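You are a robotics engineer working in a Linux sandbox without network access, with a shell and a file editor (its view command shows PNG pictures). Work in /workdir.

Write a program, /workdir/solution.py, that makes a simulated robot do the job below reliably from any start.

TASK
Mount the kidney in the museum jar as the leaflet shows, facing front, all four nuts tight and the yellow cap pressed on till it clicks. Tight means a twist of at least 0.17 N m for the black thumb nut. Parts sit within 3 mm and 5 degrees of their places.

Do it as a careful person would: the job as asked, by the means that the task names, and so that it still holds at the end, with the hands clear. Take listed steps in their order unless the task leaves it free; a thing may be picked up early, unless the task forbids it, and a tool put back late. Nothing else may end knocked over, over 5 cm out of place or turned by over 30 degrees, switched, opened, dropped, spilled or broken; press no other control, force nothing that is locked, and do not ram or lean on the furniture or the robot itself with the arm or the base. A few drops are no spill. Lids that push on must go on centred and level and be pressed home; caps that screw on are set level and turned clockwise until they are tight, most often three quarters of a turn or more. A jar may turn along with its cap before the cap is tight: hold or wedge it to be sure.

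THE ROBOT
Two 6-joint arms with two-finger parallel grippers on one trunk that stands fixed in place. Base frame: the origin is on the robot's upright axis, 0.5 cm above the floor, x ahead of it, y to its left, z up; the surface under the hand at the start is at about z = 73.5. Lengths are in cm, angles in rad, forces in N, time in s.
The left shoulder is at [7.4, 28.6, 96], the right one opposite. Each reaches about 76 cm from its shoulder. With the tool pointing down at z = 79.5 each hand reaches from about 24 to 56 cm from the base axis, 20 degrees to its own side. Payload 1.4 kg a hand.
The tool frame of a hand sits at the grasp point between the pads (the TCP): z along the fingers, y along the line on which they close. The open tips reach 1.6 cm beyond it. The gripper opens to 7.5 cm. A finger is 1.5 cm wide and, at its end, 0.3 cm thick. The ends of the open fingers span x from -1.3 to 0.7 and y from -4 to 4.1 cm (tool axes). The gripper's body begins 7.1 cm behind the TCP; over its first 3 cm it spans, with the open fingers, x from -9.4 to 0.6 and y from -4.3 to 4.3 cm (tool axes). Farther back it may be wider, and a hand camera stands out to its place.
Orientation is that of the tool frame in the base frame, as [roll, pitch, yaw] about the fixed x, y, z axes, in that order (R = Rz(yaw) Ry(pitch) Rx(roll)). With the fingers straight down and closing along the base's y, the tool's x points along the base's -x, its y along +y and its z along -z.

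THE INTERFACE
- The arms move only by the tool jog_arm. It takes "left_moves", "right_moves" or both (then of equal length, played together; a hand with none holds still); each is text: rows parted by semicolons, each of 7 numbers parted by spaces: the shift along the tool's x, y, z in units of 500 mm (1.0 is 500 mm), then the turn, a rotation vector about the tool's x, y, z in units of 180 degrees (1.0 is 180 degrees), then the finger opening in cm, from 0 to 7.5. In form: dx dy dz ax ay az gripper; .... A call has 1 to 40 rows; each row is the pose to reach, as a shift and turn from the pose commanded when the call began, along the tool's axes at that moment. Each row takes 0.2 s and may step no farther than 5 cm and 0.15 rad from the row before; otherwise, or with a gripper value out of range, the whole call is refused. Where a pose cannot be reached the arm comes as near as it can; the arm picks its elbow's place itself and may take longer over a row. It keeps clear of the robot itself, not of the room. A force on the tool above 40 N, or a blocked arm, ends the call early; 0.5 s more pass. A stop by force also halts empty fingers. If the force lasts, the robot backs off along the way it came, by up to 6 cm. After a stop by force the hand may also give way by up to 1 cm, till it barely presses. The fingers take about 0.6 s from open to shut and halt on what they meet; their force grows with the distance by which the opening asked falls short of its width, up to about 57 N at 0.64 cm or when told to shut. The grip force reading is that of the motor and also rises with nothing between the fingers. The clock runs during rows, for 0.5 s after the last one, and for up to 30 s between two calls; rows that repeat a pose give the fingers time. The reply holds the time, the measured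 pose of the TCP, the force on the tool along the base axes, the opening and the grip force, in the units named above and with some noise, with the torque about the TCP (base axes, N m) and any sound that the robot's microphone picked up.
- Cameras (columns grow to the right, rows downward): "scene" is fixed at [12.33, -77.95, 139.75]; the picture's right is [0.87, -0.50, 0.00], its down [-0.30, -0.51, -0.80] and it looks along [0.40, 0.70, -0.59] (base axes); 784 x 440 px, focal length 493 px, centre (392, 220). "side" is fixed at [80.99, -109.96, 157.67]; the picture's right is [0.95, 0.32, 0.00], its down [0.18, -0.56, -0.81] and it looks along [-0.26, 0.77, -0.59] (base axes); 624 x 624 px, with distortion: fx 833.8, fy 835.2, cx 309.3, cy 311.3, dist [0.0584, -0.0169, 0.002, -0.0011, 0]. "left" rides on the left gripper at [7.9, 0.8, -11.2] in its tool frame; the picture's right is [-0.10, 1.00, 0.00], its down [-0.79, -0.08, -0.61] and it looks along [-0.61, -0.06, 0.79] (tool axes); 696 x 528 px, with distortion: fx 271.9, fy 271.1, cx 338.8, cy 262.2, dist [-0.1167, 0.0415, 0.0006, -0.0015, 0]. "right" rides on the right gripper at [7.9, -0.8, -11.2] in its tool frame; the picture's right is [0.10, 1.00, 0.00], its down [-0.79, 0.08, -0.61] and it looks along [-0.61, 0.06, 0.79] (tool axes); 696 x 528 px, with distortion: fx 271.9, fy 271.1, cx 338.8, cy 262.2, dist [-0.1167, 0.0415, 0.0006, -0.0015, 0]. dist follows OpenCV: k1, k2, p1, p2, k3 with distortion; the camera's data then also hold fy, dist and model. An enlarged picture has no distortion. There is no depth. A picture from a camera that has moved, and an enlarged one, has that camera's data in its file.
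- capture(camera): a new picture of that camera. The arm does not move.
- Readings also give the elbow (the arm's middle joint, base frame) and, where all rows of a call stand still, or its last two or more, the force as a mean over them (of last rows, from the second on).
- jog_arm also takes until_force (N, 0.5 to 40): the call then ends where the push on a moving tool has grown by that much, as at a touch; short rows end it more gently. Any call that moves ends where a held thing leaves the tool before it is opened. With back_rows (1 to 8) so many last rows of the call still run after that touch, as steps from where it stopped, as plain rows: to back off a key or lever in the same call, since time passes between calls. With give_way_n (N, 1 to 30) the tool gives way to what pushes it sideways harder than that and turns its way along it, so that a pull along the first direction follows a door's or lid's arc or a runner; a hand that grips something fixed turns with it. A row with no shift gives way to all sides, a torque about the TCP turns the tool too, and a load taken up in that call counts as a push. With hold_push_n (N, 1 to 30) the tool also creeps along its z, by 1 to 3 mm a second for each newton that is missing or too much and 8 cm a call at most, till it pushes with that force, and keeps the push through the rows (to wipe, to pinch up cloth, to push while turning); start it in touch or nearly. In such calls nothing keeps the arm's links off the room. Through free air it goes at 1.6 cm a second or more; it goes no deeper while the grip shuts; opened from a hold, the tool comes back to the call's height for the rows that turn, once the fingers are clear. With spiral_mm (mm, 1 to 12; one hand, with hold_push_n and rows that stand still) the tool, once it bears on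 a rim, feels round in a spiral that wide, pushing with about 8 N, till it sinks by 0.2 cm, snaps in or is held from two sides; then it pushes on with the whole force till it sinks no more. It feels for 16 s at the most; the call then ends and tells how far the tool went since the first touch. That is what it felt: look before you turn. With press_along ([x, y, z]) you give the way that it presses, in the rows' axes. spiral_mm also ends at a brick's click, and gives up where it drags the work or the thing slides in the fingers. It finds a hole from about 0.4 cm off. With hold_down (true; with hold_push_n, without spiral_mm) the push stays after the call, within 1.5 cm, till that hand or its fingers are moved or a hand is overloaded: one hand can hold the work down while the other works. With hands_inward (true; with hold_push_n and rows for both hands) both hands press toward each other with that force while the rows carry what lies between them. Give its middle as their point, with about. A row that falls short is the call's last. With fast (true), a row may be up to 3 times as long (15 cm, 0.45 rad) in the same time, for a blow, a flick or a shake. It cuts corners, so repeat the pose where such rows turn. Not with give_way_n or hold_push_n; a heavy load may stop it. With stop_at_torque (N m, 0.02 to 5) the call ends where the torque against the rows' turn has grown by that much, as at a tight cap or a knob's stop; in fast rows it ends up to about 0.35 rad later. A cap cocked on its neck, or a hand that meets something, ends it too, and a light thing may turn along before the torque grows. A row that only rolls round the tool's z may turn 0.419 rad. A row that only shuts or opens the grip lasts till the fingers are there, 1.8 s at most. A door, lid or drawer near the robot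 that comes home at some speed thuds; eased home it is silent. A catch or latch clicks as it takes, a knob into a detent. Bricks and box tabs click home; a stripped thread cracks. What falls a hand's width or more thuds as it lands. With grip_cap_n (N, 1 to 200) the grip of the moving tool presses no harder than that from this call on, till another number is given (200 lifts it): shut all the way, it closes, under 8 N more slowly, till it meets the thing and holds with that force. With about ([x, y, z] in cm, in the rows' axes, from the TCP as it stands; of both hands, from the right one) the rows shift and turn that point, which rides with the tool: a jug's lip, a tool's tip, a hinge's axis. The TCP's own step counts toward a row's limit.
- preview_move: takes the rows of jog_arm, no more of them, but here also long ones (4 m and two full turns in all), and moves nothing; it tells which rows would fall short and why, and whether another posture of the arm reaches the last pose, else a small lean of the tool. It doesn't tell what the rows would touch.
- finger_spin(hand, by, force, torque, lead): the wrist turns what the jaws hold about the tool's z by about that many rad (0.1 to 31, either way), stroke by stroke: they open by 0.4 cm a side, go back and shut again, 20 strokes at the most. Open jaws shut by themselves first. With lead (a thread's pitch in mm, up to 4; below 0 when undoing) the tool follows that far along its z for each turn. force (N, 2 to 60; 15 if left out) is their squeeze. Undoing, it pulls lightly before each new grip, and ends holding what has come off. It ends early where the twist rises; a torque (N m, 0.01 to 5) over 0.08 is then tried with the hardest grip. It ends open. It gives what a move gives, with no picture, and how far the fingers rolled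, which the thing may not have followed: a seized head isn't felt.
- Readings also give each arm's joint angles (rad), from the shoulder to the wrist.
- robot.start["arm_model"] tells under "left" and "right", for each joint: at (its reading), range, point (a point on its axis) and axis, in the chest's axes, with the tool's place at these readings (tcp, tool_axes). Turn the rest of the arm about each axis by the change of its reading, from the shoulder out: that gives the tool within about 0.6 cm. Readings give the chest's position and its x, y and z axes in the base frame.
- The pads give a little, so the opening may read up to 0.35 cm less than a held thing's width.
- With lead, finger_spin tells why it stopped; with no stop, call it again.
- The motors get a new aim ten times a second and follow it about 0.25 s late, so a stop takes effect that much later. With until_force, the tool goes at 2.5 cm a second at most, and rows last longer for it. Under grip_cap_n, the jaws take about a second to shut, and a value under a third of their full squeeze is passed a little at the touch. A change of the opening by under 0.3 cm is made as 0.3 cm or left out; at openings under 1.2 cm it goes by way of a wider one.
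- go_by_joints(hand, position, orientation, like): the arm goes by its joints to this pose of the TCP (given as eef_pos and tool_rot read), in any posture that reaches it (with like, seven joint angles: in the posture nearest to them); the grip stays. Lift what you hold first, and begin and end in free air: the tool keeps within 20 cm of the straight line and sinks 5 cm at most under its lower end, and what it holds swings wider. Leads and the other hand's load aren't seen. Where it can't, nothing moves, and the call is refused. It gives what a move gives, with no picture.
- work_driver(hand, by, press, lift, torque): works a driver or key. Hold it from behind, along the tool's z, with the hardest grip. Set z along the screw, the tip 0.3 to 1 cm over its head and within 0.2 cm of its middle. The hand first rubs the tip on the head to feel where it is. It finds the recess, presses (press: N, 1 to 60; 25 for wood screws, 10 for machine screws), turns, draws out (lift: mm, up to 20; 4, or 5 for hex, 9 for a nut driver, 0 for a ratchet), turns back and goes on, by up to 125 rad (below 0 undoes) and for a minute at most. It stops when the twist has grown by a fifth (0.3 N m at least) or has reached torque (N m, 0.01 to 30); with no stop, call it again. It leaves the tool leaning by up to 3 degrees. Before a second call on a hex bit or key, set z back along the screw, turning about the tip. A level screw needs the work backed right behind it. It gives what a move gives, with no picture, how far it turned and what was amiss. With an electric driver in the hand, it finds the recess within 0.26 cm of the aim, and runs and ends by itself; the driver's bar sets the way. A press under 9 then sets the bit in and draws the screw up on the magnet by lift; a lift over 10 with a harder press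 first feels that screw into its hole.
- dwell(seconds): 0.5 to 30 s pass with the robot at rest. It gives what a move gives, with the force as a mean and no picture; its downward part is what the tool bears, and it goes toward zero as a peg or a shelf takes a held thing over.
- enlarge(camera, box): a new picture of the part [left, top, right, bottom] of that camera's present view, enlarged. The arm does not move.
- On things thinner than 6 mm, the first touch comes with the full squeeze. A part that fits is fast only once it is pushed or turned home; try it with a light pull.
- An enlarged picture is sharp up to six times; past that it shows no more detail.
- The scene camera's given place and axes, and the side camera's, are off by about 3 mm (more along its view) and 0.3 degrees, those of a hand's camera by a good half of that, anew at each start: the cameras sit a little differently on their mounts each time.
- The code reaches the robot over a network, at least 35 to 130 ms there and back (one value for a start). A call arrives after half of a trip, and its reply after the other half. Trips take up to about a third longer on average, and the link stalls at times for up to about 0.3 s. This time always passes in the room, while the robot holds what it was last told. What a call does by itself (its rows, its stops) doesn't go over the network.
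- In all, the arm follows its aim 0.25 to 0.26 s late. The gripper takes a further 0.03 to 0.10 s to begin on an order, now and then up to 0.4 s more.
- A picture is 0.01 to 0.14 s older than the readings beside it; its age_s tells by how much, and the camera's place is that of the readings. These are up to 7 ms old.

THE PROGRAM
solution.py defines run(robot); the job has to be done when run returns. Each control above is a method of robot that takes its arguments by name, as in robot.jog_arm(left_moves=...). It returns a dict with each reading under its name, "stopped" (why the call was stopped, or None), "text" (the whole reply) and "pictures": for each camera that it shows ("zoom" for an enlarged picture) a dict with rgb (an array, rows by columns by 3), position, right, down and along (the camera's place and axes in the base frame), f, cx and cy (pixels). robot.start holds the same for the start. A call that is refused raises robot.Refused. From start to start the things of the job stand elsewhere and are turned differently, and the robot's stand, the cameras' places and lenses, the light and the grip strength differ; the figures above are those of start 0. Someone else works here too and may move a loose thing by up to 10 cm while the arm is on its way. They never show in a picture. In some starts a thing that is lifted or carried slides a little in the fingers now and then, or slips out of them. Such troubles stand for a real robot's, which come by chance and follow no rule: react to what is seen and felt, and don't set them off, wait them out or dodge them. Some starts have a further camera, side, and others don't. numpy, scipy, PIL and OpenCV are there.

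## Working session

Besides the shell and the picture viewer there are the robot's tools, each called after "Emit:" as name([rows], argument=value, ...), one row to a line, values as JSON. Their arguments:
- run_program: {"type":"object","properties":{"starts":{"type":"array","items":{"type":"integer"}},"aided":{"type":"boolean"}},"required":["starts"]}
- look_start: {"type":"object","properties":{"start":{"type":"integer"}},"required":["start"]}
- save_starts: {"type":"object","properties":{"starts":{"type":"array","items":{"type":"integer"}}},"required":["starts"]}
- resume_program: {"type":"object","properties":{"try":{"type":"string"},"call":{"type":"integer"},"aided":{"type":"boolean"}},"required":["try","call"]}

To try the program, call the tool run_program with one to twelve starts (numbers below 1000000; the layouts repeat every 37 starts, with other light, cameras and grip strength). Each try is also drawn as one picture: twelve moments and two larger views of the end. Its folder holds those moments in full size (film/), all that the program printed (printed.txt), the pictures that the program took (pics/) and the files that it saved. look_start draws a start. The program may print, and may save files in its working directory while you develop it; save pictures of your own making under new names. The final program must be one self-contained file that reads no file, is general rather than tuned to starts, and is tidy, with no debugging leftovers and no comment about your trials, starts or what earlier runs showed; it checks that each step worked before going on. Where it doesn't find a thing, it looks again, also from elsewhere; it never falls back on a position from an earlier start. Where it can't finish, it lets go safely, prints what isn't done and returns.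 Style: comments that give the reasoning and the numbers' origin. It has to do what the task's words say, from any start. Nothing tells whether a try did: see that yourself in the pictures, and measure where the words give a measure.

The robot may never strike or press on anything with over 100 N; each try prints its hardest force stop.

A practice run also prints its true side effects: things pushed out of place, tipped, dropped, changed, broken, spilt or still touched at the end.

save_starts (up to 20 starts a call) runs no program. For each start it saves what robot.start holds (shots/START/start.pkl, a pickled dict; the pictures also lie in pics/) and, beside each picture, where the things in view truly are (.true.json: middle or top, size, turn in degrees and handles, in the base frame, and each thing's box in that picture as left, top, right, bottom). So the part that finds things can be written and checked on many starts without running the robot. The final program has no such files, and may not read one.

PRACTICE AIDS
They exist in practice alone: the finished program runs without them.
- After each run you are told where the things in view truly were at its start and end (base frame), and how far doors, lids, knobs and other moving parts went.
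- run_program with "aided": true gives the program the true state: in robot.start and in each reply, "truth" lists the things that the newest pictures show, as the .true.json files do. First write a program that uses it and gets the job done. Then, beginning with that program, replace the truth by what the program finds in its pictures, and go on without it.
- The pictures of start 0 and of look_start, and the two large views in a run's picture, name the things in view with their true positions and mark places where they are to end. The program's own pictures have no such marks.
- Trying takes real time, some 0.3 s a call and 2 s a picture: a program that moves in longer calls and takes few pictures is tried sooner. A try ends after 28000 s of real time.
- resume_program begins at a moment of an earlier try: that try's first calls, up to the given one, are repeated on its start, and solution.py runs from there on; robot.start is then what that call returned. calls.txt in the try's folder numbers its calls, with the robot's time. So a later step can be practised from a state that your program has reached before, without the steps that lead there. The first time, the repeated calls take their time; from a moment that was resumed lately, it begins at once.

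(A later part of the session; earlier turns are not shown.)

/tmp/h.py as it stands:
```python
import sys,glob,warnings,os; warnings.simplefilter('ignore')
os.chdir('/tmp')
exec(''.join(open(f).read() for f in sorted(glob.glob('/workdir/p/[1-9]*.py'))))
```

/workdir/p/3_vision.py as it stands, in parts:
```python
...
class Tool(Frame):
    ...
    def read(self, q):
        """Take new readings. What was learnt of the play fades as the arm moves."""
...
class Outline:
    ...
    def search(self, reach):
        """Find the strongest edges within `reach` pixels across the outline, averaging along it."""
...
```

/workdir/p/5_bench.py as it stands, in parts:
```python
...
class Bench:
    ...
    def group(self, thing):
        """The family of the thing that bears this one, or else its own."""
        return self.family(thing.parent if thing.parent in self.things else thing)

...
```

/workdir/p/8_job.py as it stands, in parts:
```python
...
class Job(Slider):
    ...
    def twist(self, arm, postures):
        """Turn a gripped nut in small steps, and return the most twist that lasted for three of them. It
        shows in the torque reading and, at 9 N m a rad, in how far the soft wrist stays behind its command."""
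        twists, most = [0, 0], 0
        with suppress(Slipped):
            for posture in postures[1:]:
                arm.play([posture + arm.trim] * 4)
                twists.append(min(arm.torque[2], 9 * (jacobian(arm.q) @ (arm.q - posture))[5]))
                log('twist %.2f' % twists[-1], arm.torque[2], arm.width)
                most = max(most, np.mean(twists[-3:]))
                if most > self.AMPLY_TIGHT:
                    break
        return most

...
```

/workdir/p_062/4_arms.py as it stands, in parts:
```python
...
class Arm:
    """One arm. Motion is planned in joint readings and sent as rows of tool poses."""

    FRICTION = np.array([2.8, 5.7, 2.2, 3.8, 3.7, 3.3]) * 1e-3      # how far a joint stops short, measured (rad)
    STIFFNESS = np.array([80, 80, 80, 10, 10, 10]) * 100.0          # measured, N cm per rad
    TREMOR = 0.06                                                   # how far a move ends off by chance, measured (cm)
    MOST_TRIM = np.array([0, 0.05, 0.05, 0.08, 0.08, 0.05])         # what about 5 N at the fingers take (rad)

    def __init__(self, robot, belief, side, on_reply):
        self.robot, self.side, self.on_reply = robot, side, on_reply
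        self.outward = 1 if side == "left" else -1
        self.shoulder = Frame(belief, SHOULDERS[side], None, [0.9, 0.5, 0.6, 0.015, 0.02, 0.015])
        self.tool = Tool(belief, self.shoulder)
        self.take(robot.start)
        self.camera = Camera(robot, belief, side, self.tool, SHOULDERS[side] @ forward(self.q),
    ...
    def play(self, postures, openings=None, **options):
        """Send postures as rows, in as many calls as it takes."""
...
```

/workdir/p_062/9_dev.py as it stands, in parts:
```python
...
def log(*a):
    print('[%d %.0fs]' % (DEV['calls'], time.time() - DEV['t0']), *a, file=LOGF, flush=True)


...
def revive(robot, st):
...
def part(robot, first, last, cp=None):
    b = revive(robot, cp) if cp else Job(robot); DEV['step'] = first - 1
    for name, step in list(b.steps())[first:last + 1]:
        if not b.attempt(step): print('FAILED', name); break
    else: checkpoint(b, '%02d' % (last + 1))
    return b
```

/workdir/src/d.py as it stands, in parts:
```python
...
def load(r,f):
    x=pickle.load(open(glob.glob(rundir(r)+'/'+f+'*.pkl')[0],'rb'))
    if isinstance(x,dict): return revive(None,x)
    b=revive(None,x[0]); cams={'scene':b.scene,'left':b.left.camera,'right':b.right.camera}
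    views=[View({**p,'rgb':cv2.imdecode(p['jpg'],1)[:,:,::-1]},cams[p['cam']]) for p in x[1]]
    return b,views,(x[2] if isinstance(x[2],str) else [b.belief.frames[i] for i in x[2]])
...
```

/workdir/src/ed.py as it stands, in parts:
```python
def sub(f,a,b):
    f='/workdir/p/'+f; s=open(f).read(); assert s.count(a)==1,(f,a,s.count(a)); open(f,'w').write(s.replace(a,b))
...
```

```bash
cd /workdir && cat > /tmp/a.py <<'E'
exec(open('/tmp/h.py').read())
np.set_printoptions(precision=1)
d='/workdir/runs/062_start121'
fs=sorted(glob.glob(d+'/s*.pkl'))
for f in fs[30:112:3]+fs[112::12]:
    st=pickle.load(open(f,'rb'))[0]; b=revive(None,st); a=b.right
    print(f[-8:-4],st['calls'],'told-trim-q',(a.told-a.trim-a.q)*1000,'trim',a.trim*1000,'q',np.round(a.q,2).tolist())
E
python3 /tmp/a.py; grep -n "  <\|TROUBLE\|STEP" runs/062_start121/log.txt | cut -c1-170; grep -n "go_by_joints" runs/062_start121/calls.txt | cut -c1-200 | tail -12
```

```text
s031 255 told-trim-q [ 5.   0.8  6.1 -6.8 -7.9  2.2] trim [0. 0. 0. 0. 0. 0.] q [0.67, -0.22, 0.75, -0.12, -0.13, 0.09]
s034 275 told-trim-q [ 5.   0.7  6.  -6.8 -7.9  2.2] trim [0. 0. 0. 0. 0. 0.] q [0.67, -0.22, 0.75, -0.12, -0.13, 0.09]
s037 307 told-trim-q [-1.8  0.6  1.9 -3.2  2.5 -0.6] trim [ 0.  -0.   0.5 -1.   0.6 -0.2] q [0.09, 0.7, 0.06, 0.31, 0.37, -0.54]
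s040 334 told-trim-q [-0.9 -0.   5.1 -4.   0.5  1.7] trim [  0.  -11.5  -7.7 -18.2   0.3   0.1] q [0.6, 0.77, -0.62, 0.82, -0.06, 0.11]
s043 357 told-trim-q [-5.9 -5.3  5.2  4.9 10.7 -5. ] trim [0. 0. 0. 0. 0. 0.] q [-0.45, -0.35, 0.3, 1.01, -0.0, -0.01]
s046 390 told-trim-q [ 4.   8.6 -3.8 -5.3  4.3 -4.8] trim [0. 0. 0. 0. 0. 0.] q [0.25, 0.34, 0.1, 0.2, 0.87, -0.47]
s049 437 told-trim-q [-5.2 -2.8 -0.7  6.5  0.9 -2.2] trim [0. 0. 0. 0. 0. 0.] q [-0.45, -0.35, 0.31, 1.01, 0.01, -0.01]
s052 504 told-trim-q [-4.3 -2.7 -0.8  6.3 -0.6 -2.1] trim [0. 0. 0. 0. 0. 0.] q [-0.45, -0.35, 0.31, 1.01, 0.01, -0.01]
s055 526 told-trim-q [ 2.4  4.4  6.1 -9.4 -6.4 -0.7] trim [ 0.  -0.4 -0.2  0.4 -0.8  0. ] q [0.45, 0.4, 0.7, 0.12, -0.17, 0.44]
s058 557 told-trim-q [-0.8  1.9 -1.   1.4  0.4  1.2] trim [ 0.  -1.1 -1.8  0.5  0.6  0.1] q [0.52, 0.64, -0.52, 1.03, 0.0, 0.06]
s061 601 told-trim-q [ -2.2  10.7 -11.3   8.   -0.    0.6] trim [ 0.  -1.9  3.3 -4.3  1.  -0.5] q [0.38, 0.86, -0.73, 1.36, 0.63, -1.38]
s064 664 told-trim-q [-4.   8.6 -1.4  0.   2.5 -9.3] trim [ 0.  -1.8 -0.7 -0.8  1.  -0.7] q [0.38, 0.86, -0.72, 1.35, 0.63, -1.37]
s067 688 told-trim-q [ -2.6   8.8   5.4 -10.8   1.9   0.9] trim [ 0.  -1.3 -0.4 -0.8  1.1 -0.5] q [0.73, 0.49, 0.66, -0.17, -0.12, 0.2]
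s070 724 told-trim-q [-0.4  0.7 -0.3  7.6  0.6 -0.6] trim [ 0.  -0.5 -1.  -4.9  1.4 -0.1] q [0.45, 0.74, -0.6, 0.81, -0.04, 0.09]
s073 773 told-trim-q [ -4.   12.8 -19.7  11.9   1.9  -7.2] trim [ 0.   1.3  3.8 -1.4  2.1  1.9] q [0.24, 0.95, -0.74, 1.0, 0.93, -1.08]
s076 856 told-trim-q [ -2.8   8.8 -11.8   6.5   0.5  -0.7] trim [ 0.   2.5 -2.7  3.1  0.4 -1.8] q [0.24, 0.95, -0.73, 0.99, 0.93, -1.08]
s079 884 told-trim-q [ 2.1  3.2  1.9 -3.9  3.3 -2.7] trim [0. 0. 0. 0. 0. 0.] q [0.19, 0.64, -0.36, 0.43, 0.94, -0.56]
s082 901 told-trim-q [ 2.1  3.2  1.9 -3.9  3.3 -2.7] trim [0. 0. 0. 0. 0. 0.] q [0.19, 0.64, -0.36, 0.43, 0.94, -0.56]
s085 959 told-trim-q [-3.7  0.  -1.8  7.6 -3.2  2. ] trim [0. 0. 0. 0. 0. 0.] q [-0.45, -0.36, 0.31, 1.0, 0.01, -0.01]
s088 1027 told-trim-q [-5.5 -0.1 -1.1  8.3 -5.1  4.1] trim [0. 0. 0. 0. 0. 0.] q [-0.45, -0.36, 0.31, 1.0, 0.01, -0.02]
s091 1063 told-trim-q [-4.9 -3.8  1.8  1.3 -1.1  2.5] trim [ 0.  -2.1  3.1  0.5 -1.4  2.8] q [0.03, 0.31, 0.99, -0.33, -0.02, 0.04]
s094 1114 told-trim-q [-5.   0.1 -3.4  2.2  0.4 -1.1] trim [ 0.   1.5 -6.   6.4 -0.3  5.7] q [0.63, 0.79, -0.64, 0.85, -0.2, 0.33]
s097 1151 told-trim-q [-6.5 -4.   3.  -0.7 -0.   0.5] trim [ 0.   2.2 -2.8  6.2  0.8  6.9] q [0.63, 0.78, -0.61, 0.82, -0.2, 0.33]
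s100 1206 told-trim-q [-6.   2.7 -0.  -0.7 -0.5 -1.2] trim [ 0.   2.5 -0.4  1.1  1.2  4.9] q [0.63, 0.78, -0.61, 0.82, -0.21, 0.33]
s103 1242 told-trim-q [-6.6 -0.4 -5.3  3.4 -1.  -0.5] trim [ 0.   2.8 -3.7  2.9  1.6  5.7] q [0.63, 0.77, -0.58, 0.8, -0.2, 0.33]
s106 1293 told-trim-q [-7.1 -1.4 -2.7  1.4  0.9  0.6] trim [ 0.   3.7 -4.   2.2  1.4  6.6] q [0.63, 0.76, -0.58, 0.8, -0.2, 0.33]
s109 1344 told-trim-q [-6.2 -1.7 -1.2  2.9 -0.7 -3.2] trim [ 0.   3.7 -5.3  4.5  2.6  5.1] q [0.63, 0.78, -0.62, 0.82, -0.19, 0.33]
s112 1395 told-trim-q [ -8.1   2.2 -10.1   4.7   0.3  -0.1] trim [ 0.   2.5 -5.6  5.   1.5  6.1] q [0.63, 0.78, -0.61, 0.83, -0.19, 0.33]
s113 1407 told-trim-q [-5.8  3.6  2.  -1.3 -0.2 -2. ] trim [ 0.   4.  -2.2  2.4  1.1  4.9] q [0.63, 0.79, -0.63, 0.84, -0.19, 0.34]
s125 1604 told-trim-q [-5.2 -4.2 -4.1  3.  -0.1  1.4] trim [ 0.  -0.8  4.1 -1.9  2.2  7. ] q [0.63, 0.78, -0.6, 0.82, -0.19, 0.33]
s137 1781 told-trim-q [-5.8  0.5 -5.4  4.  -0.5 -0.1] trim [ 0.   0.2 -0.   1.1  2.1  7.3] q [0.63, 0.78, -0.61, 0.83, -0.19, 0.33]
s149 1972 told-trim-q [-6.2  1.6 -1.8  1.3  1.4 -1.4] trim [ 0.   3.1  2.2 -3.   0.9  9. ] q [0.62, 0.79, -0.64, 0.85, -0.19, 0.34]
s161 2160 told-trim-q [-3.5  2.   0.5  2.5  0.3 -0.9] trim [ 0.   4.3 -0.3 -0.8  1.4  8.5] q [0.62, 0.88, -0.94, 1.09, -0.19, 0.33]
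1:[0 0s] ===== STEP 0 finding the fingertips clock 0 MB 92
4:[2 3s] ===== STEP 1 finding the parts clock 0 MB 105
24:[47 123s] ===== STEP 2 the blue plate in the rear groove clock 41.7 MB 219
60:[149 269s] ===== STEP 3 the kidney mount in the front groove clock 160.9 MB 219
86:[221 347s] ===== STEP 4 putting the holder back clock 238.7 MB 219
88:[221 347s] ===== STEP 5 the gasket on the jar clock 238.7 MB 219
112:[299 445s] ===== STEP 6 the lid on the gasket clock 328.0 MB 219
129:[347 506s] ===== STEP 7 nut 1 on and tight clock 388.5 MB 219
168:[518 883s] ===== STEP 8 nut 2 on and tight clock 710.4 MB 219
206:[679 1363s] ===== STEP 9 nut 3 on and tight clock 1037.1 MB 219
247:[857 1855s] ===== STEP 10 nut 4 on and tight clock 1363.5 MB 219
274:[1012 2259s]   < jog_arm stopped in row 11 (left hand): the held thing left the tool; the commanded pose is now the measured one ['stopped in row 11 (left hand): the 
275:[1012 2259s] TROUBLE the left arm stopped in row 11 (left hand): the held thing left the tool; the commanded pose is now the measured one
278:[1022 2290s]   < jog_arm stopped in row 12 (left hand): the held thing left the tool; the commanded pose is now the measured one ['stopped in row 12 (left hand): the 
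279:[1022 2290s] TROUBLE the left arm stopped in row 12 (left hand): the held thing left the tool; the commanded pose is now the measured one
293:[1051 2356s] ===== STEP 11 the cap pressed on clock 1709.2 MB 219
429:[1631 3697s] TROUBLE the cap won't go down
551:[2154 4959s] TROUBLE the cap won't go down
579:[2248 5151s]   < jog_arm None ['heard: snap']
583:[2252 5166s] ===== STEP 12 clearing the hands clock 3572.1 MB 219
224:224 250.1 s go_by_joints
302:302 337.3 s go_by_joints
350:350 398.2 s go_by_joints
393:393 454.0 s go_by_joints
533:533 732.9 s go_by_joints
560:560 789.2 s go_by_joints
727:727 1118.9 s go_by_joints
860:860 1370.7 s go_by_joints
904:904 1440.9 s go_by_joints
1075:1075 1740.3 s go_by_joints
2222:2222 3532.8 s go_by_joints
2254:2254 3581.6 s go_by_joints
```

```bash
cd /workdir && grep -n "  <\|TROUBLE\|STEP" runs/062_start109/log.txt | cut -c1-170; head -3 runs/062_start109/calls.txt | cut -c1-250; grep -n "holder (" runs/062_start109/log.txt | tail -2 | cut -c1-100
```

```text
1:[0 1s] ===== STEP 0 finding the fingertips clock 0 MB 92
4:[2 3s] ===== STEP 1 finding the parts clock 0 MB 105
23:[44 134s] ===== STEP 2 the blue plate in the rear groove clock 38.2 MB 220
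86:[203 346s] ===== STEP 3 the kidney mount in the front groove clock 221.1 MB 220
117:[290 442s] ===== STEP 4 putting the holder back clock 315.2 MB 220
132:[329 477s] ===== STEP 5 the gasket on the jar clock 361.8 MB 220
150:[388 545s] ===== STEP 6 the lid on the gasket clock 431.6 MB 220
171:[449 624s] ===== STEP 7 nut 1 on and tight clock 504.0 MB 220
216:[655 1019s] ===== STEP 8 nut 2 on and tight clock 850.3 MB 220
256:[848 1492s] ===== STEP 9 nut 3 on and tight clock 1193.1 MB 220
311:[1145 2414s] ===== STEP 10 nut 4 on and tight clock 1677.4 MB 220
353:[1303 2854s] ===== STEP 11 the cap pressed on clock 1985.2 MB 220
396:[1426 3154s]   < jog_arm None ['heard: snap']
400:[1430 3169s] ===== STEP 12 clearing the hands clock 2193.6 MB 220
1 0.2 s enlarge
2 0.4 s enlarge
3 2.4 s jog_arm
130:[329 477s] o037 0.4s l:0.88 r:0.87 s:0.89 holder (67.04 34.76 0.00 | 0.0 -0.0 -64.3) d0.09
290:[1101 2286s] o089 1.0s l:0.90 r:0.83 s:0.90 holder (67.25 34.81 0.00 | 0.0 0.0 -64.4) d0.01
```

```bash
cd /workdir && sed -n 268,312p runs/062_start109/log.txt | cut -c1-150; sed -n 1084,1098p runs/062_start109/calls.txt; python3 - <<'E'
import glob,re,numpy as np
for d in sorted(glob.glob('/workdir/runs/0[456]*_start*')):
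    try: L=open(d+'/log.txt').read().split('\n')
    except: continue
    seq=[];step=''
    for l in L:
        if 'STEP' in l: step=l[l.index('STEP'):][:20]
        m=re.search(r'inspect \[(.*?)\]',l)
        if m:
            v=np.array(m.group(1).split(),float); seq.append(np.hypot(*v[:2]))
        elif ' lower ' in l or 'shut' in l:
            if ' lower ' in l and len(seq)>=5: print(d[14:],step,np.round(seq,2))
            seq=[]
E
```

```text
[883 1550s] lower 0.83 [-0.02  0.01  0.73  0.16  0.11 -0.05]
[884 1552s] lower 0.48 [ 0.   -0.04  0.51  0.04  0.08  0.07]
[885 1555s] lower 0.28 [ 0.01 -0.07  0.4  -0.03 -0.02  0.14]
[890 1568s] o079 9.1s l:0.85/0.85/-0.28/-/-/0.90 r:0.83/0.92/0.44/0.83/0.90/0.89 jar (57.52 9.88 -0.00 | 0.0 -0.0 -87.5) d0.02; gasket (-0.07 0.07 14.
[890 1568s] inspect [-0.   -0.01  0.47 -0.24  0.16  0.  ] doubt 0.008
[890 1568s] stroke right 56.0 [72. -8.]
[898 1585s] o080 8.4s r:0.62/0.89/0.19/-/-/0.89 l:0.83/0.81/0.07/0.79/-/- s:0.83/0.77/0.38/-/0.86/0.95 jar (57.55 9.87 -0.00 | 0.0 -0.0 -87.6) d0.03; 
[898 1585s] gap 0.472
[904 1601s] o081 4.1s r:0.38/0.67/0.57/0.30/-/0.34 l:0.85/0.82/0.09/0.75/-/- jar (57.63 9.87 -0.00 | 0.0 -0.0 -87.6) d0.09; gasket (-0.07 0.07 14.00 |
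[907 1620s] o082 6.2s l:0.84/0.79/0.13/0.74/-/- r:0.75/0.84/0.52/0.93/0.65/0.76 jar (57.86 9.86 -0.00 | 0.0 -0.0 -87.1) d0.32; gasket (-0.07 0.07 14.0
[907 1620s] gap 0.470
[952 1768s] o083 6.2s r:0.26/0.63/0.26/-0.17/-/0.44 l:0.84/0.80/0.11/0.76/-/- jar (57.85 9.86 -0.00 | 0.0 -0.0 -87.6) d0.02; gasket (-0.07 0.07 14.00 
[955 1786s] o084 4.8s l:0.86/0.79/0.18/0.74/-/- r:0.79/0.84/0.65/0.78/0.70/0.75 jar (58.02 9.87 -0.00 | 0.0 -0.0 -87.4) d0.16; gasket (-0.07 0.07 14.0
[955 1786s] gap 0.330
[988 1916s] o085 4.5s r:0.81/0.86/0.56/0.77/-/0.78 l:0.84/0.77/0.14/0.77/-/- jar (58.07 9.90 -0.00 | 0.0 -0.0 -87.5) d0.06; gasket (-0.07 0.07 14.00 |
[988 1916s] gap 0.239
[1028 2052s] o086 4.9s r:0.82/0.86/0.53/0.67/-/0.72 l:0.85/0.80/0.14/0.76/-/- jar (58.05 9.92 -0.00 | 0.0 -0.0 -87.7) d0.03; gasket (-0.07 0.07 14.00 
[1028 2052s] gap 0.161
[1066 2185s] o087 11.6s r:0.81/0.87/0.59/0.72/-/0.76 l:0.83/0.79/0.12/0.76/-/- jar (58.04 9.93 -0.00 | 0.0 -0.0 -87.9) d0.01; gasket (-0.07 0.07 14.00
[1066 2185s] gap 0.056
[1085 2262s] o088 9.6s r:0.82/0.86/0.54/0.74/-/0.77 l:0.85/0.79/0.13/0.77/-/- jar (58.06 9.94 -0.00 | 0.0 -0.0 -88.0) d0.03; gasket (-0.07 0.07 14.00 
[1085 2262s] gap -0.009
[1101 2286s] o089 1.0s l:0.90 r:0.83 s:0.90 holder (67.25 34.81 0.00 | 0.0 0.0 -64.4) d0.01
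[1105 2301s] o090 12.4s l:0.72/0.73/0.20/0.77/0.80/0.82 r:0.76/0.83/0.61/0.75/0.68/0.67 s:0.70/0.83/0.28/0.90/0.85/0.85 jar (57.47 9.98 -0.00 | 0.0 -0
[1109 2307s] o091 0.3s l:0.93 r:0.92 s:0.91 cap (45.17 -27.42 -0.00 | 0.0 0.0 180.0) d0.04
[1113 2310s] o092 0.2s l:0.90 r:0.89 s:0.96 nut (38.05 -3.59 0.00 | -0.0 0.0 -180.0) d0.01
[1113 2310s] stroke right 56.0 [72. -8.]
[1119 2322s] o093 6.9s r:0.66/0.90/0.25/-/-/0.83 l:0.68/0.81/0.05/-/0.74/0.78 s:0.82/0.80/0.43/-/0.96/- jar (57.48 10.00 -0.00 | 0.0 -0.0 -88.6) d0.02
[1119 2322s] gap -0.003
[1126 2338s] o094 5.8s r:0.40/0.72/0.53/0.70/-/0.47 l:0.71/0.83/0.01/-/0.75/0.71 jar (57.48 10.03 -0.00 | 0.0 -0.0 -88.6) d0.03; gasket (-0.07 0.07 14
[1126 2338s] gap -0.004
[1130 2359s] twist 0.08 0.08 2.3
[1131 2364s] twist 0.01 0.01 2.3
[1132 2368s] twist 0.07 0.07 2.3
[1133 2372s] twist 0.14 0.14 2.3
[1134 2376s] twist 0.15 0.15 2.3
[1135 2379s] twist 0.19 0.19 2.3
[1136 2384s] twist 0.32 0.32 2.3
[1137 2387s] twist 0.27 0.27 2.3
[1138 2391s] twist 0.32 0.32 2.3
[1139 2395s] twist 0.37 0.37 2.3
[1144 2410s] o095 4.5s r:0.45/0.72/0.52/0.55/-/0.43 l:0.68/0.82/0.02/-/0.77/0.66 jar (57.51 10.00 -0.00 | 0.0 -0.0 -88.7) d0.04; gasket (-0.07 0.07 14
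[1144 2410s] gap 0.005
[1145 2414s] ===== STEP 10 nut 4 on and tight clock 1677.4 MB 220
[1145 2414s] CHECKPOINT 10
1084 1588.6 s enlarge
1085 1588.7 s enlarge
1086 1594.6 s jog_arm
1087 1595.6 s jog_arm
1088 1596.6 s jog_arm
1089 1597.6 s jog_arm
1090 1598.8 s jog_arm
1091 1600.0 s jog_arm
1092 1602.1 s dwell
1093 1603.3 s jog_arm
1094 1605.3 s jog_arm
1095 1607.4 s jog_arm
1096 1610.8 s jog_arm
1097 1611.9 s dwell
1098 1612.0 s enlarge
040_start4 STEP 3 the kidney mo [0.49 0.13 0.17 0.05 0.1 ]
040_start6 STEP 3 the kidney mo [0.03 0.04 0.04 0.04 0.05]
041_start12 STEP 3 the kidney mo [0.6  0.35 0.32 0.15 0.11]
041_start17 STEP 3 the kidney mo [0.4  0.05 0.05 0.05 0.01]
041_start18 STEP 3 the kidney mo [0.05 0.05 0.04 0.06 0.11]
042_start27 STEP 7 the lid on th [0.76 0.16 0.47 0.04 0.1  0.14 0.02]
042_start30 STEP 6 the gasket on [0.05 0.09 0.18 0.19 0.03]
043_start51 STEP 3 the kidney mo [0.04 0.03 0.02 0.02 0.06]
045_start45 STEP 2 the blue plat [0.2  0.06 0.06 0.06 0.16 0.09]
045_start46 STEP 7 the lid on th [0.14 0.07 0.05 0.05 0.04]
046_start82 STEP 2 the blue plat [0.41 0.02 0.04 0.17 0.03]
047_start83 STEP 2 the blue plat [0.11 0.06 0.2  0.14 0.12]
047_start84 STEP 2 the blue plat [0.65 0.4  0.28 0.13 0.08]
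049_start10 STEP 2 the blue plat [0.04 0.05 0.05 0.05 0.1 ]
058_start103 STEP 3 the kidney mo [0.78 0.58 0.09 0.17 0.2  0.12]
059_start97 STEP 3 the kidney mo [0.01 0.01 0.02 0.01 0.02]
060_start111 STEP 2 the blue plat [0.1  0.   0.01 0.17 0.07]
061_start8 STEP 5 the gasket on [0.38 0.11 0.04 0.05 0.06]
062_start108 STEP 6 the lid on th [0.15 0.13 0.19 0.16 0.02]
062_start119 STEP 6 the lid on th [0.07 0.17 0.14 0.17 0.09]
062_start120 STEP 3 the kidney mo [0.16 0.02 0.02 0.02 0.03]
062_start121 STEP 5 the gasket on [0.24 0.06 0.21 0.09 0.09]
062_start121 STEP 11 the cap pres [0.27 0.33 0.23 0.41 0.41 0.31 0.34 0.28]
062_start121 STEP 11 the cap pres [0.22 0.28 0.29 0.36 0.27]
062_start123 STEP 2 the blue plat [0.03 0.04 0.04 0.04 0.04]
062_start123 STEP 3 the kidney mo [0.22 0.26 0.11 0.1  0.06]
062_start127 STEP 2 the blue plat [0.25 0.09 0.07 0.11 0.05]
```

```bash
cd /workdir && python3 - <<'E'
import sys; sys.path.insert(0,'src')
from ed import *
sub('8_job.py','''                arm.play([posture + arm.trim] * 4)
''','''                aim = posture + arm.trim
                arm.play([(arm.told + aim) / 2] + [aim] * 4)
''')
sub('4_arms.py','''    MOST_TRIM = np.array([0, 0.05, 0.05, 0.08, 0.08, 0.05])         # what about 5 N at the fingers take (rad)''',
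'''    MOST_TRIM = np.array([0.01, 0.05, 0.05, 0.08, 0.08, 0.05])      # what 5 N of load take, or 1 N sideways (rad)''')
E
cat > t6.py <<'E'

import warnings; warnings.simplefilter('ignore')
_kick = Arm.kick
def kick(s, T, force=(0,0,0)):
    r = _kick(s, T, force); log('   kick', r*1000, 'trim', s.trim[0]*1000); return r
Arm.kick = kick
_tie = Arm.tie
def tie(s):
    a = s.told - s.q; _tie(s); log('   tie', a*1000, (s.told - s.q)*1000, s.adrift)
Arm.tie = tie
def run(robot):
    b=part(robot,11,12,'/workdir/runs/062_start121/cp_11.pkl')
E
./mk t6.py
```

```text
(no output)
```

Emit:
resume_program(try="062_start121", call=1051)

```text
start 121: the program ran to its end; ended at 1861 s after 91 calls; force stops 0; side effects: none; picture: runs/063_start121/film.png
truly, at the start (base frame, cm): blue backing plate middle [70.3, 21.1, 81.3], turned -73.0 degrees; kidney mount middle [63.6, 19.0, 81.3], turned -73.0 degrees; red fibre gasket middle [38.1, 22.7, 76.5], turned -81.0 degrees; clear jar lid middle [54.9, -21.2, 76.3], turned -77.0 degrees; black thumb nut middle [37.0, -16.3, 75.6], turned 81.0 degrees; black thumb nut middle [42.1, -9.0, 75.6], turned 19.0 degrees; black thumb nut middle [36.9, -3.7, 75.6], turned 60.0 degrees; black thumb nut middle [43.8, -15.5, 75.6], turned 7.0 degrees; yellow filler cap middle [38.9, -29.3, 75.7], turned -84.0 degrees; museum jar middle [52.3, 1.3, 83.2], turned -92.0 degrees; gasket rest middle [38.1, 22.7, 75.6], turned -81.0 degrees
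truly, at the end (base frame, cm): blue backing plate middle [54.3, 1.1, 82.7], turned -93.0 degrees; kidney mount middle [51.6, 1.3, 82.7], turned -93.0 degrees; red fibre gasket middle [52.3, 1.2, 89.1], turned -93.0 degrees; clear jar lid middle [52.3, 1.2, 90.7], turned -93.0 degrees; black thumb nut middle [48.0, -5.4, 90.8], turned 74.0 degrees; black thumb nut middle [48.7, 8.2, 90.8], turned -34.0 degrees; black thumb nut middle [55.8, -5.7, 90.8], turned -4.0 degrees; black thumb nut middle [56.5, 7.8, 90.8], turned -31.0 degrees; yellow filler cap middle [52.3, 1.2, 91.6], turned -68.0 degrees; gasket rest middle [38.1, 22.7, 75.6], turned -81.0 degrees; molar tooth middle [55.5, -58.2, 78.2], turned -92.0 degrees; incisor tooth middle [55.2, -64.0, 78.5], turned -92.0 degrees
```

```bash
cd /workdir && ./L 063.121 'STEP 11' ' o[0-9]|press' 110 | head -64
```

```text
[1051 1760s] grip right 3.2945772613078788 (0.63 0.00 1.78 | 180.0 36.0 0.0)
[1054 1762s] kick [ 1.15 -5.92 1.77 1.89 -3.56 0.06] trim 0.0
[1058 1765s] kick [-3.95 -0.12 5.72 -0.01 3.54 -0.16] trim 0.23014244862636438
[1059 1766s] kick [-3.11 -1. 0.14 4.74 -3.03 4.96] trim -0.5599677062422095
[1060 1766s] kick [-1.4 -0.25 0.17 2.71 -3.29 3.89] trim -1.1820075637103733
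[1061 1767s] kick [-3.25 -0.24 0.14 2.69 -1.04 -2.04] trim -1.4622499691279407
[1062 1768s] kick [-2.66 -0.9 1.75 -0.47 0.47 3.83] trim -2.113146178761242
[1065 1770s] kick [ 3.77 -1.14 1.89 0.58 -6.12 2.68] trim -2.6460869037289343
[1066 1770s] kick [-1. -2.07 2.06 1.57 -3.08 2.7 ] trim -1.8918390446998898
[1067 1771s] kick [ 3.66 0.84 -1.67 0.75 -3.64 0.56] trim -2.092198968762203
[1068 1773s] shut 2.64
[1071 1779s] tie [-20.11 18.59 -72.82 74.07 49.34 -4.01] [-5.65 3.21 -4.59 4.6 7.62 -1.94] False
[1075 1789s] kick [-5.71 -0.59 1.29 -2.59 3.25 0.48] trim -1.3597466734202122
[1076 1790s] kick [ 0.14 1.64 -7.71 2.29 0.59 1.57] trim -3.521753826635656
[1080 1805s] inspect [ 0.2 -0.01 2.16 0.04 -0.27 0.07] doubt 0.009
[1081 1813s] kick [-4.64 1.91 -2.6 2.81 3.24 1.84] trim -3.493916233951313
[1082 1814s] kick [-2.75 -0.17 -1.66 -0.14 1.8 -4.77] trim -4.804529682498047
[1083 1815s] kick [-2.51 1.79 2.47 -2.81 1.32 6.06] trim -5.355221957772624
[1084 1816s] kick [ 1.16 -2.17 6.12 -3.17 -0.29 -0.77] trim -5.858215320204915
[1085 1817s] kick [-0.73 0.07 -3.49 0.04 1.69 0.3 ] trim -5.625618272082697
[1086 1817s] kick [-1.66 0.44 -3.27 0.12 2.12 0.44] trim -5.772366141529203
[1087 1818s] kick [-1.23 0.65 -3.06 0.25 1.99 0.4 ] trim -6.104751669872785
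[1091 1832s] inspect [ 0.06 0.02 1.5 0.28 0.15 -0.1 ] doubt 0.008
[1092 1839s] kick [-2.14 4.34 -1.59 2.97 3.79 1.87] trim -6.351742383636114
[1093 1840s] kick [ 0.76 1.78 -5.19 2.68 1.55 -2.98] trim -6.780444464323196
[1094 1841s] kick [-1.02 0.1 9.11 -7.36 -0.1 2.34] trim -6.627707547427694
[1094 1841s] lower 0.93 [-0.02 -0.02 1.18 0.05 0.11 0.14]
[1095 1844s] kick [-3.88 4.47 0.22 3.65 2.04 -0.28] trim -6.627707547427694
[1095 1844s] lower 0.58 [-0.1 -0.04 0.87 -0.07 0.49 -0.02]
[1096 1846s] kick [ 0.47 0.13 -6.07 10.45 -0.12 0.11] trim -6.627707547427694
[1096 1846s] lower 0.23 [-0.09 -0.07 0.13 -0.08 0.24 0.05]
[1097 1849s] kick [ 1.32 1.98 -4.83 8.21 -0.09 1.37] trim -6.627707547427694
[1097 1849s] lower 0.10 [-0.08 -0.05 0.12 -0.06 0.28 0.09]
[1103 1864s] inspect [-0.09 0.01 0.15 0.56 0.1 0. ] doubt 0.007
[1106 1872s] tie [-9.1 -9.98 6.88 14.2 3.53 1.98] [-1.2 -3.89 4.19 4.48 1.47 -2.03] False
[1112 1883s] kick [-2.98 -1.04 1.79 -1.91 1.35 -3.1 ] trim 0.0
[1113 1883s] kick [ 0.76 -1.58 -3.63 2.94 -2.77 0.96] trim -0.5955178695193468
[1114 1883s] kick [ 0.41 1.61 -6.02 1.43 -0.7 1.04] trim -0.44420360336514564
[1115 1884s] kick [ 2.45 0.83 5.46 -5.16 -2.67 -0.92] trim -0.3624619723277437
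[1116 1884s] kick [-1.5 0.27 -0.03 2.7 4.44 1.21] trim 0.12749145650277047
[1117 1885s] kick [ 1.07 -1.27 -0.45 -1.99 1.13 -2.8 ] trim -0.17337040749410038
[1118 1885s] kick [-0.61 -0.65 -1.47 1.66 -0.99 1.21] trim 0.03973049076146909
[1121 1890s] kick [ 0.04 -2.3 0.64 0.6 0.18 -1.93] trim -0.08197759736983135
[1122 1890s] kick [-1.06 4.23 -0.19 -2. 0.27 2.1 ] trim -0.0735298994336777
[1123 1891s] kick [-0.07 1. -2.08 1.83 0.02 0.04] trim -0.28506694031063007
[1124 1891s] kick [-0.39 0.88 -1.13 1.34 0.13 0.05] trim -0.2996517655511124
[1125 1892s] kick [-0.23 0.12 -0.42 -0.02 0.17 0.03] trim -0.2996517655511124
[1126 1892s] kick [-2.01 -0.46 2.8 -3.19 0.22 0.03] trim -0.2996517655511124
[1127 1893s] kick [ 0.37 0.23 4.63 -5.5 0.24 0.01] trim -0.2996517655511124
[1128 1894s] kick [ 0.97 1.47 -0.34 -1.23 -0.15 -0.11] trim -0.2996517655511124
[1129 1897s] kick [ 2.13 0.33 -2.52 -1.82 -2.18 -0.1 ] trim -0.2996517655511124
[1130 1899s] kick [ 1.74 -6.4 9.82 -12.6 -0.55 -0.2 ] trim -0.2996517655511124
[1131 1901s] kick [-1.11 -0.03 -5.04 -0.03 1.73 -2.13] trim -0.2996517655511124
[1132 1904s] kick [ 0.23 -3.07 -3.33 -7.23 2.82 1.91] trim -0.2996517655511124
[1133 1906s] kick [ 1.74 -1.21 -8.14 -1.99 2.8 -0.09] trim -0.2996517655511124
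[1134 1908s] kick [ 1.22 -2.81 -7.86 -5.88 4.64 2.87] trim -0.2996517655511124
[1135 1911s] kick [ 2.16 -5.57 -8.04 -7.65 4.58 1.85] trim -0.2996517655511124
[1136 1913s] < jog_arm None ['heard: snap']
[1136 1913s] kick [ 1.34 -7.62 -7.24 -6.76 4.65 -0.13] trim -0.2996517655511124
[1140 1927s] inspect [ -0.02 0.13 0.04 0.51 0.22 -71.63] doubt 0.013
[1140 1927s] ===== STEP 12 clearing the hands clock 1852.3 MB 147
[1142 1930s] tie [ 4.47 0.56 -0.23 3.49 0.69 0.08] [ 0.45 0.92 -0.6 2.84 2.07 -2.09] False
```

```bash
cd /workdir && ./mk && python3 -m py_compile solution.py && rm -rf p_064 && cp -r p p_064
```

```text
(no output)
```

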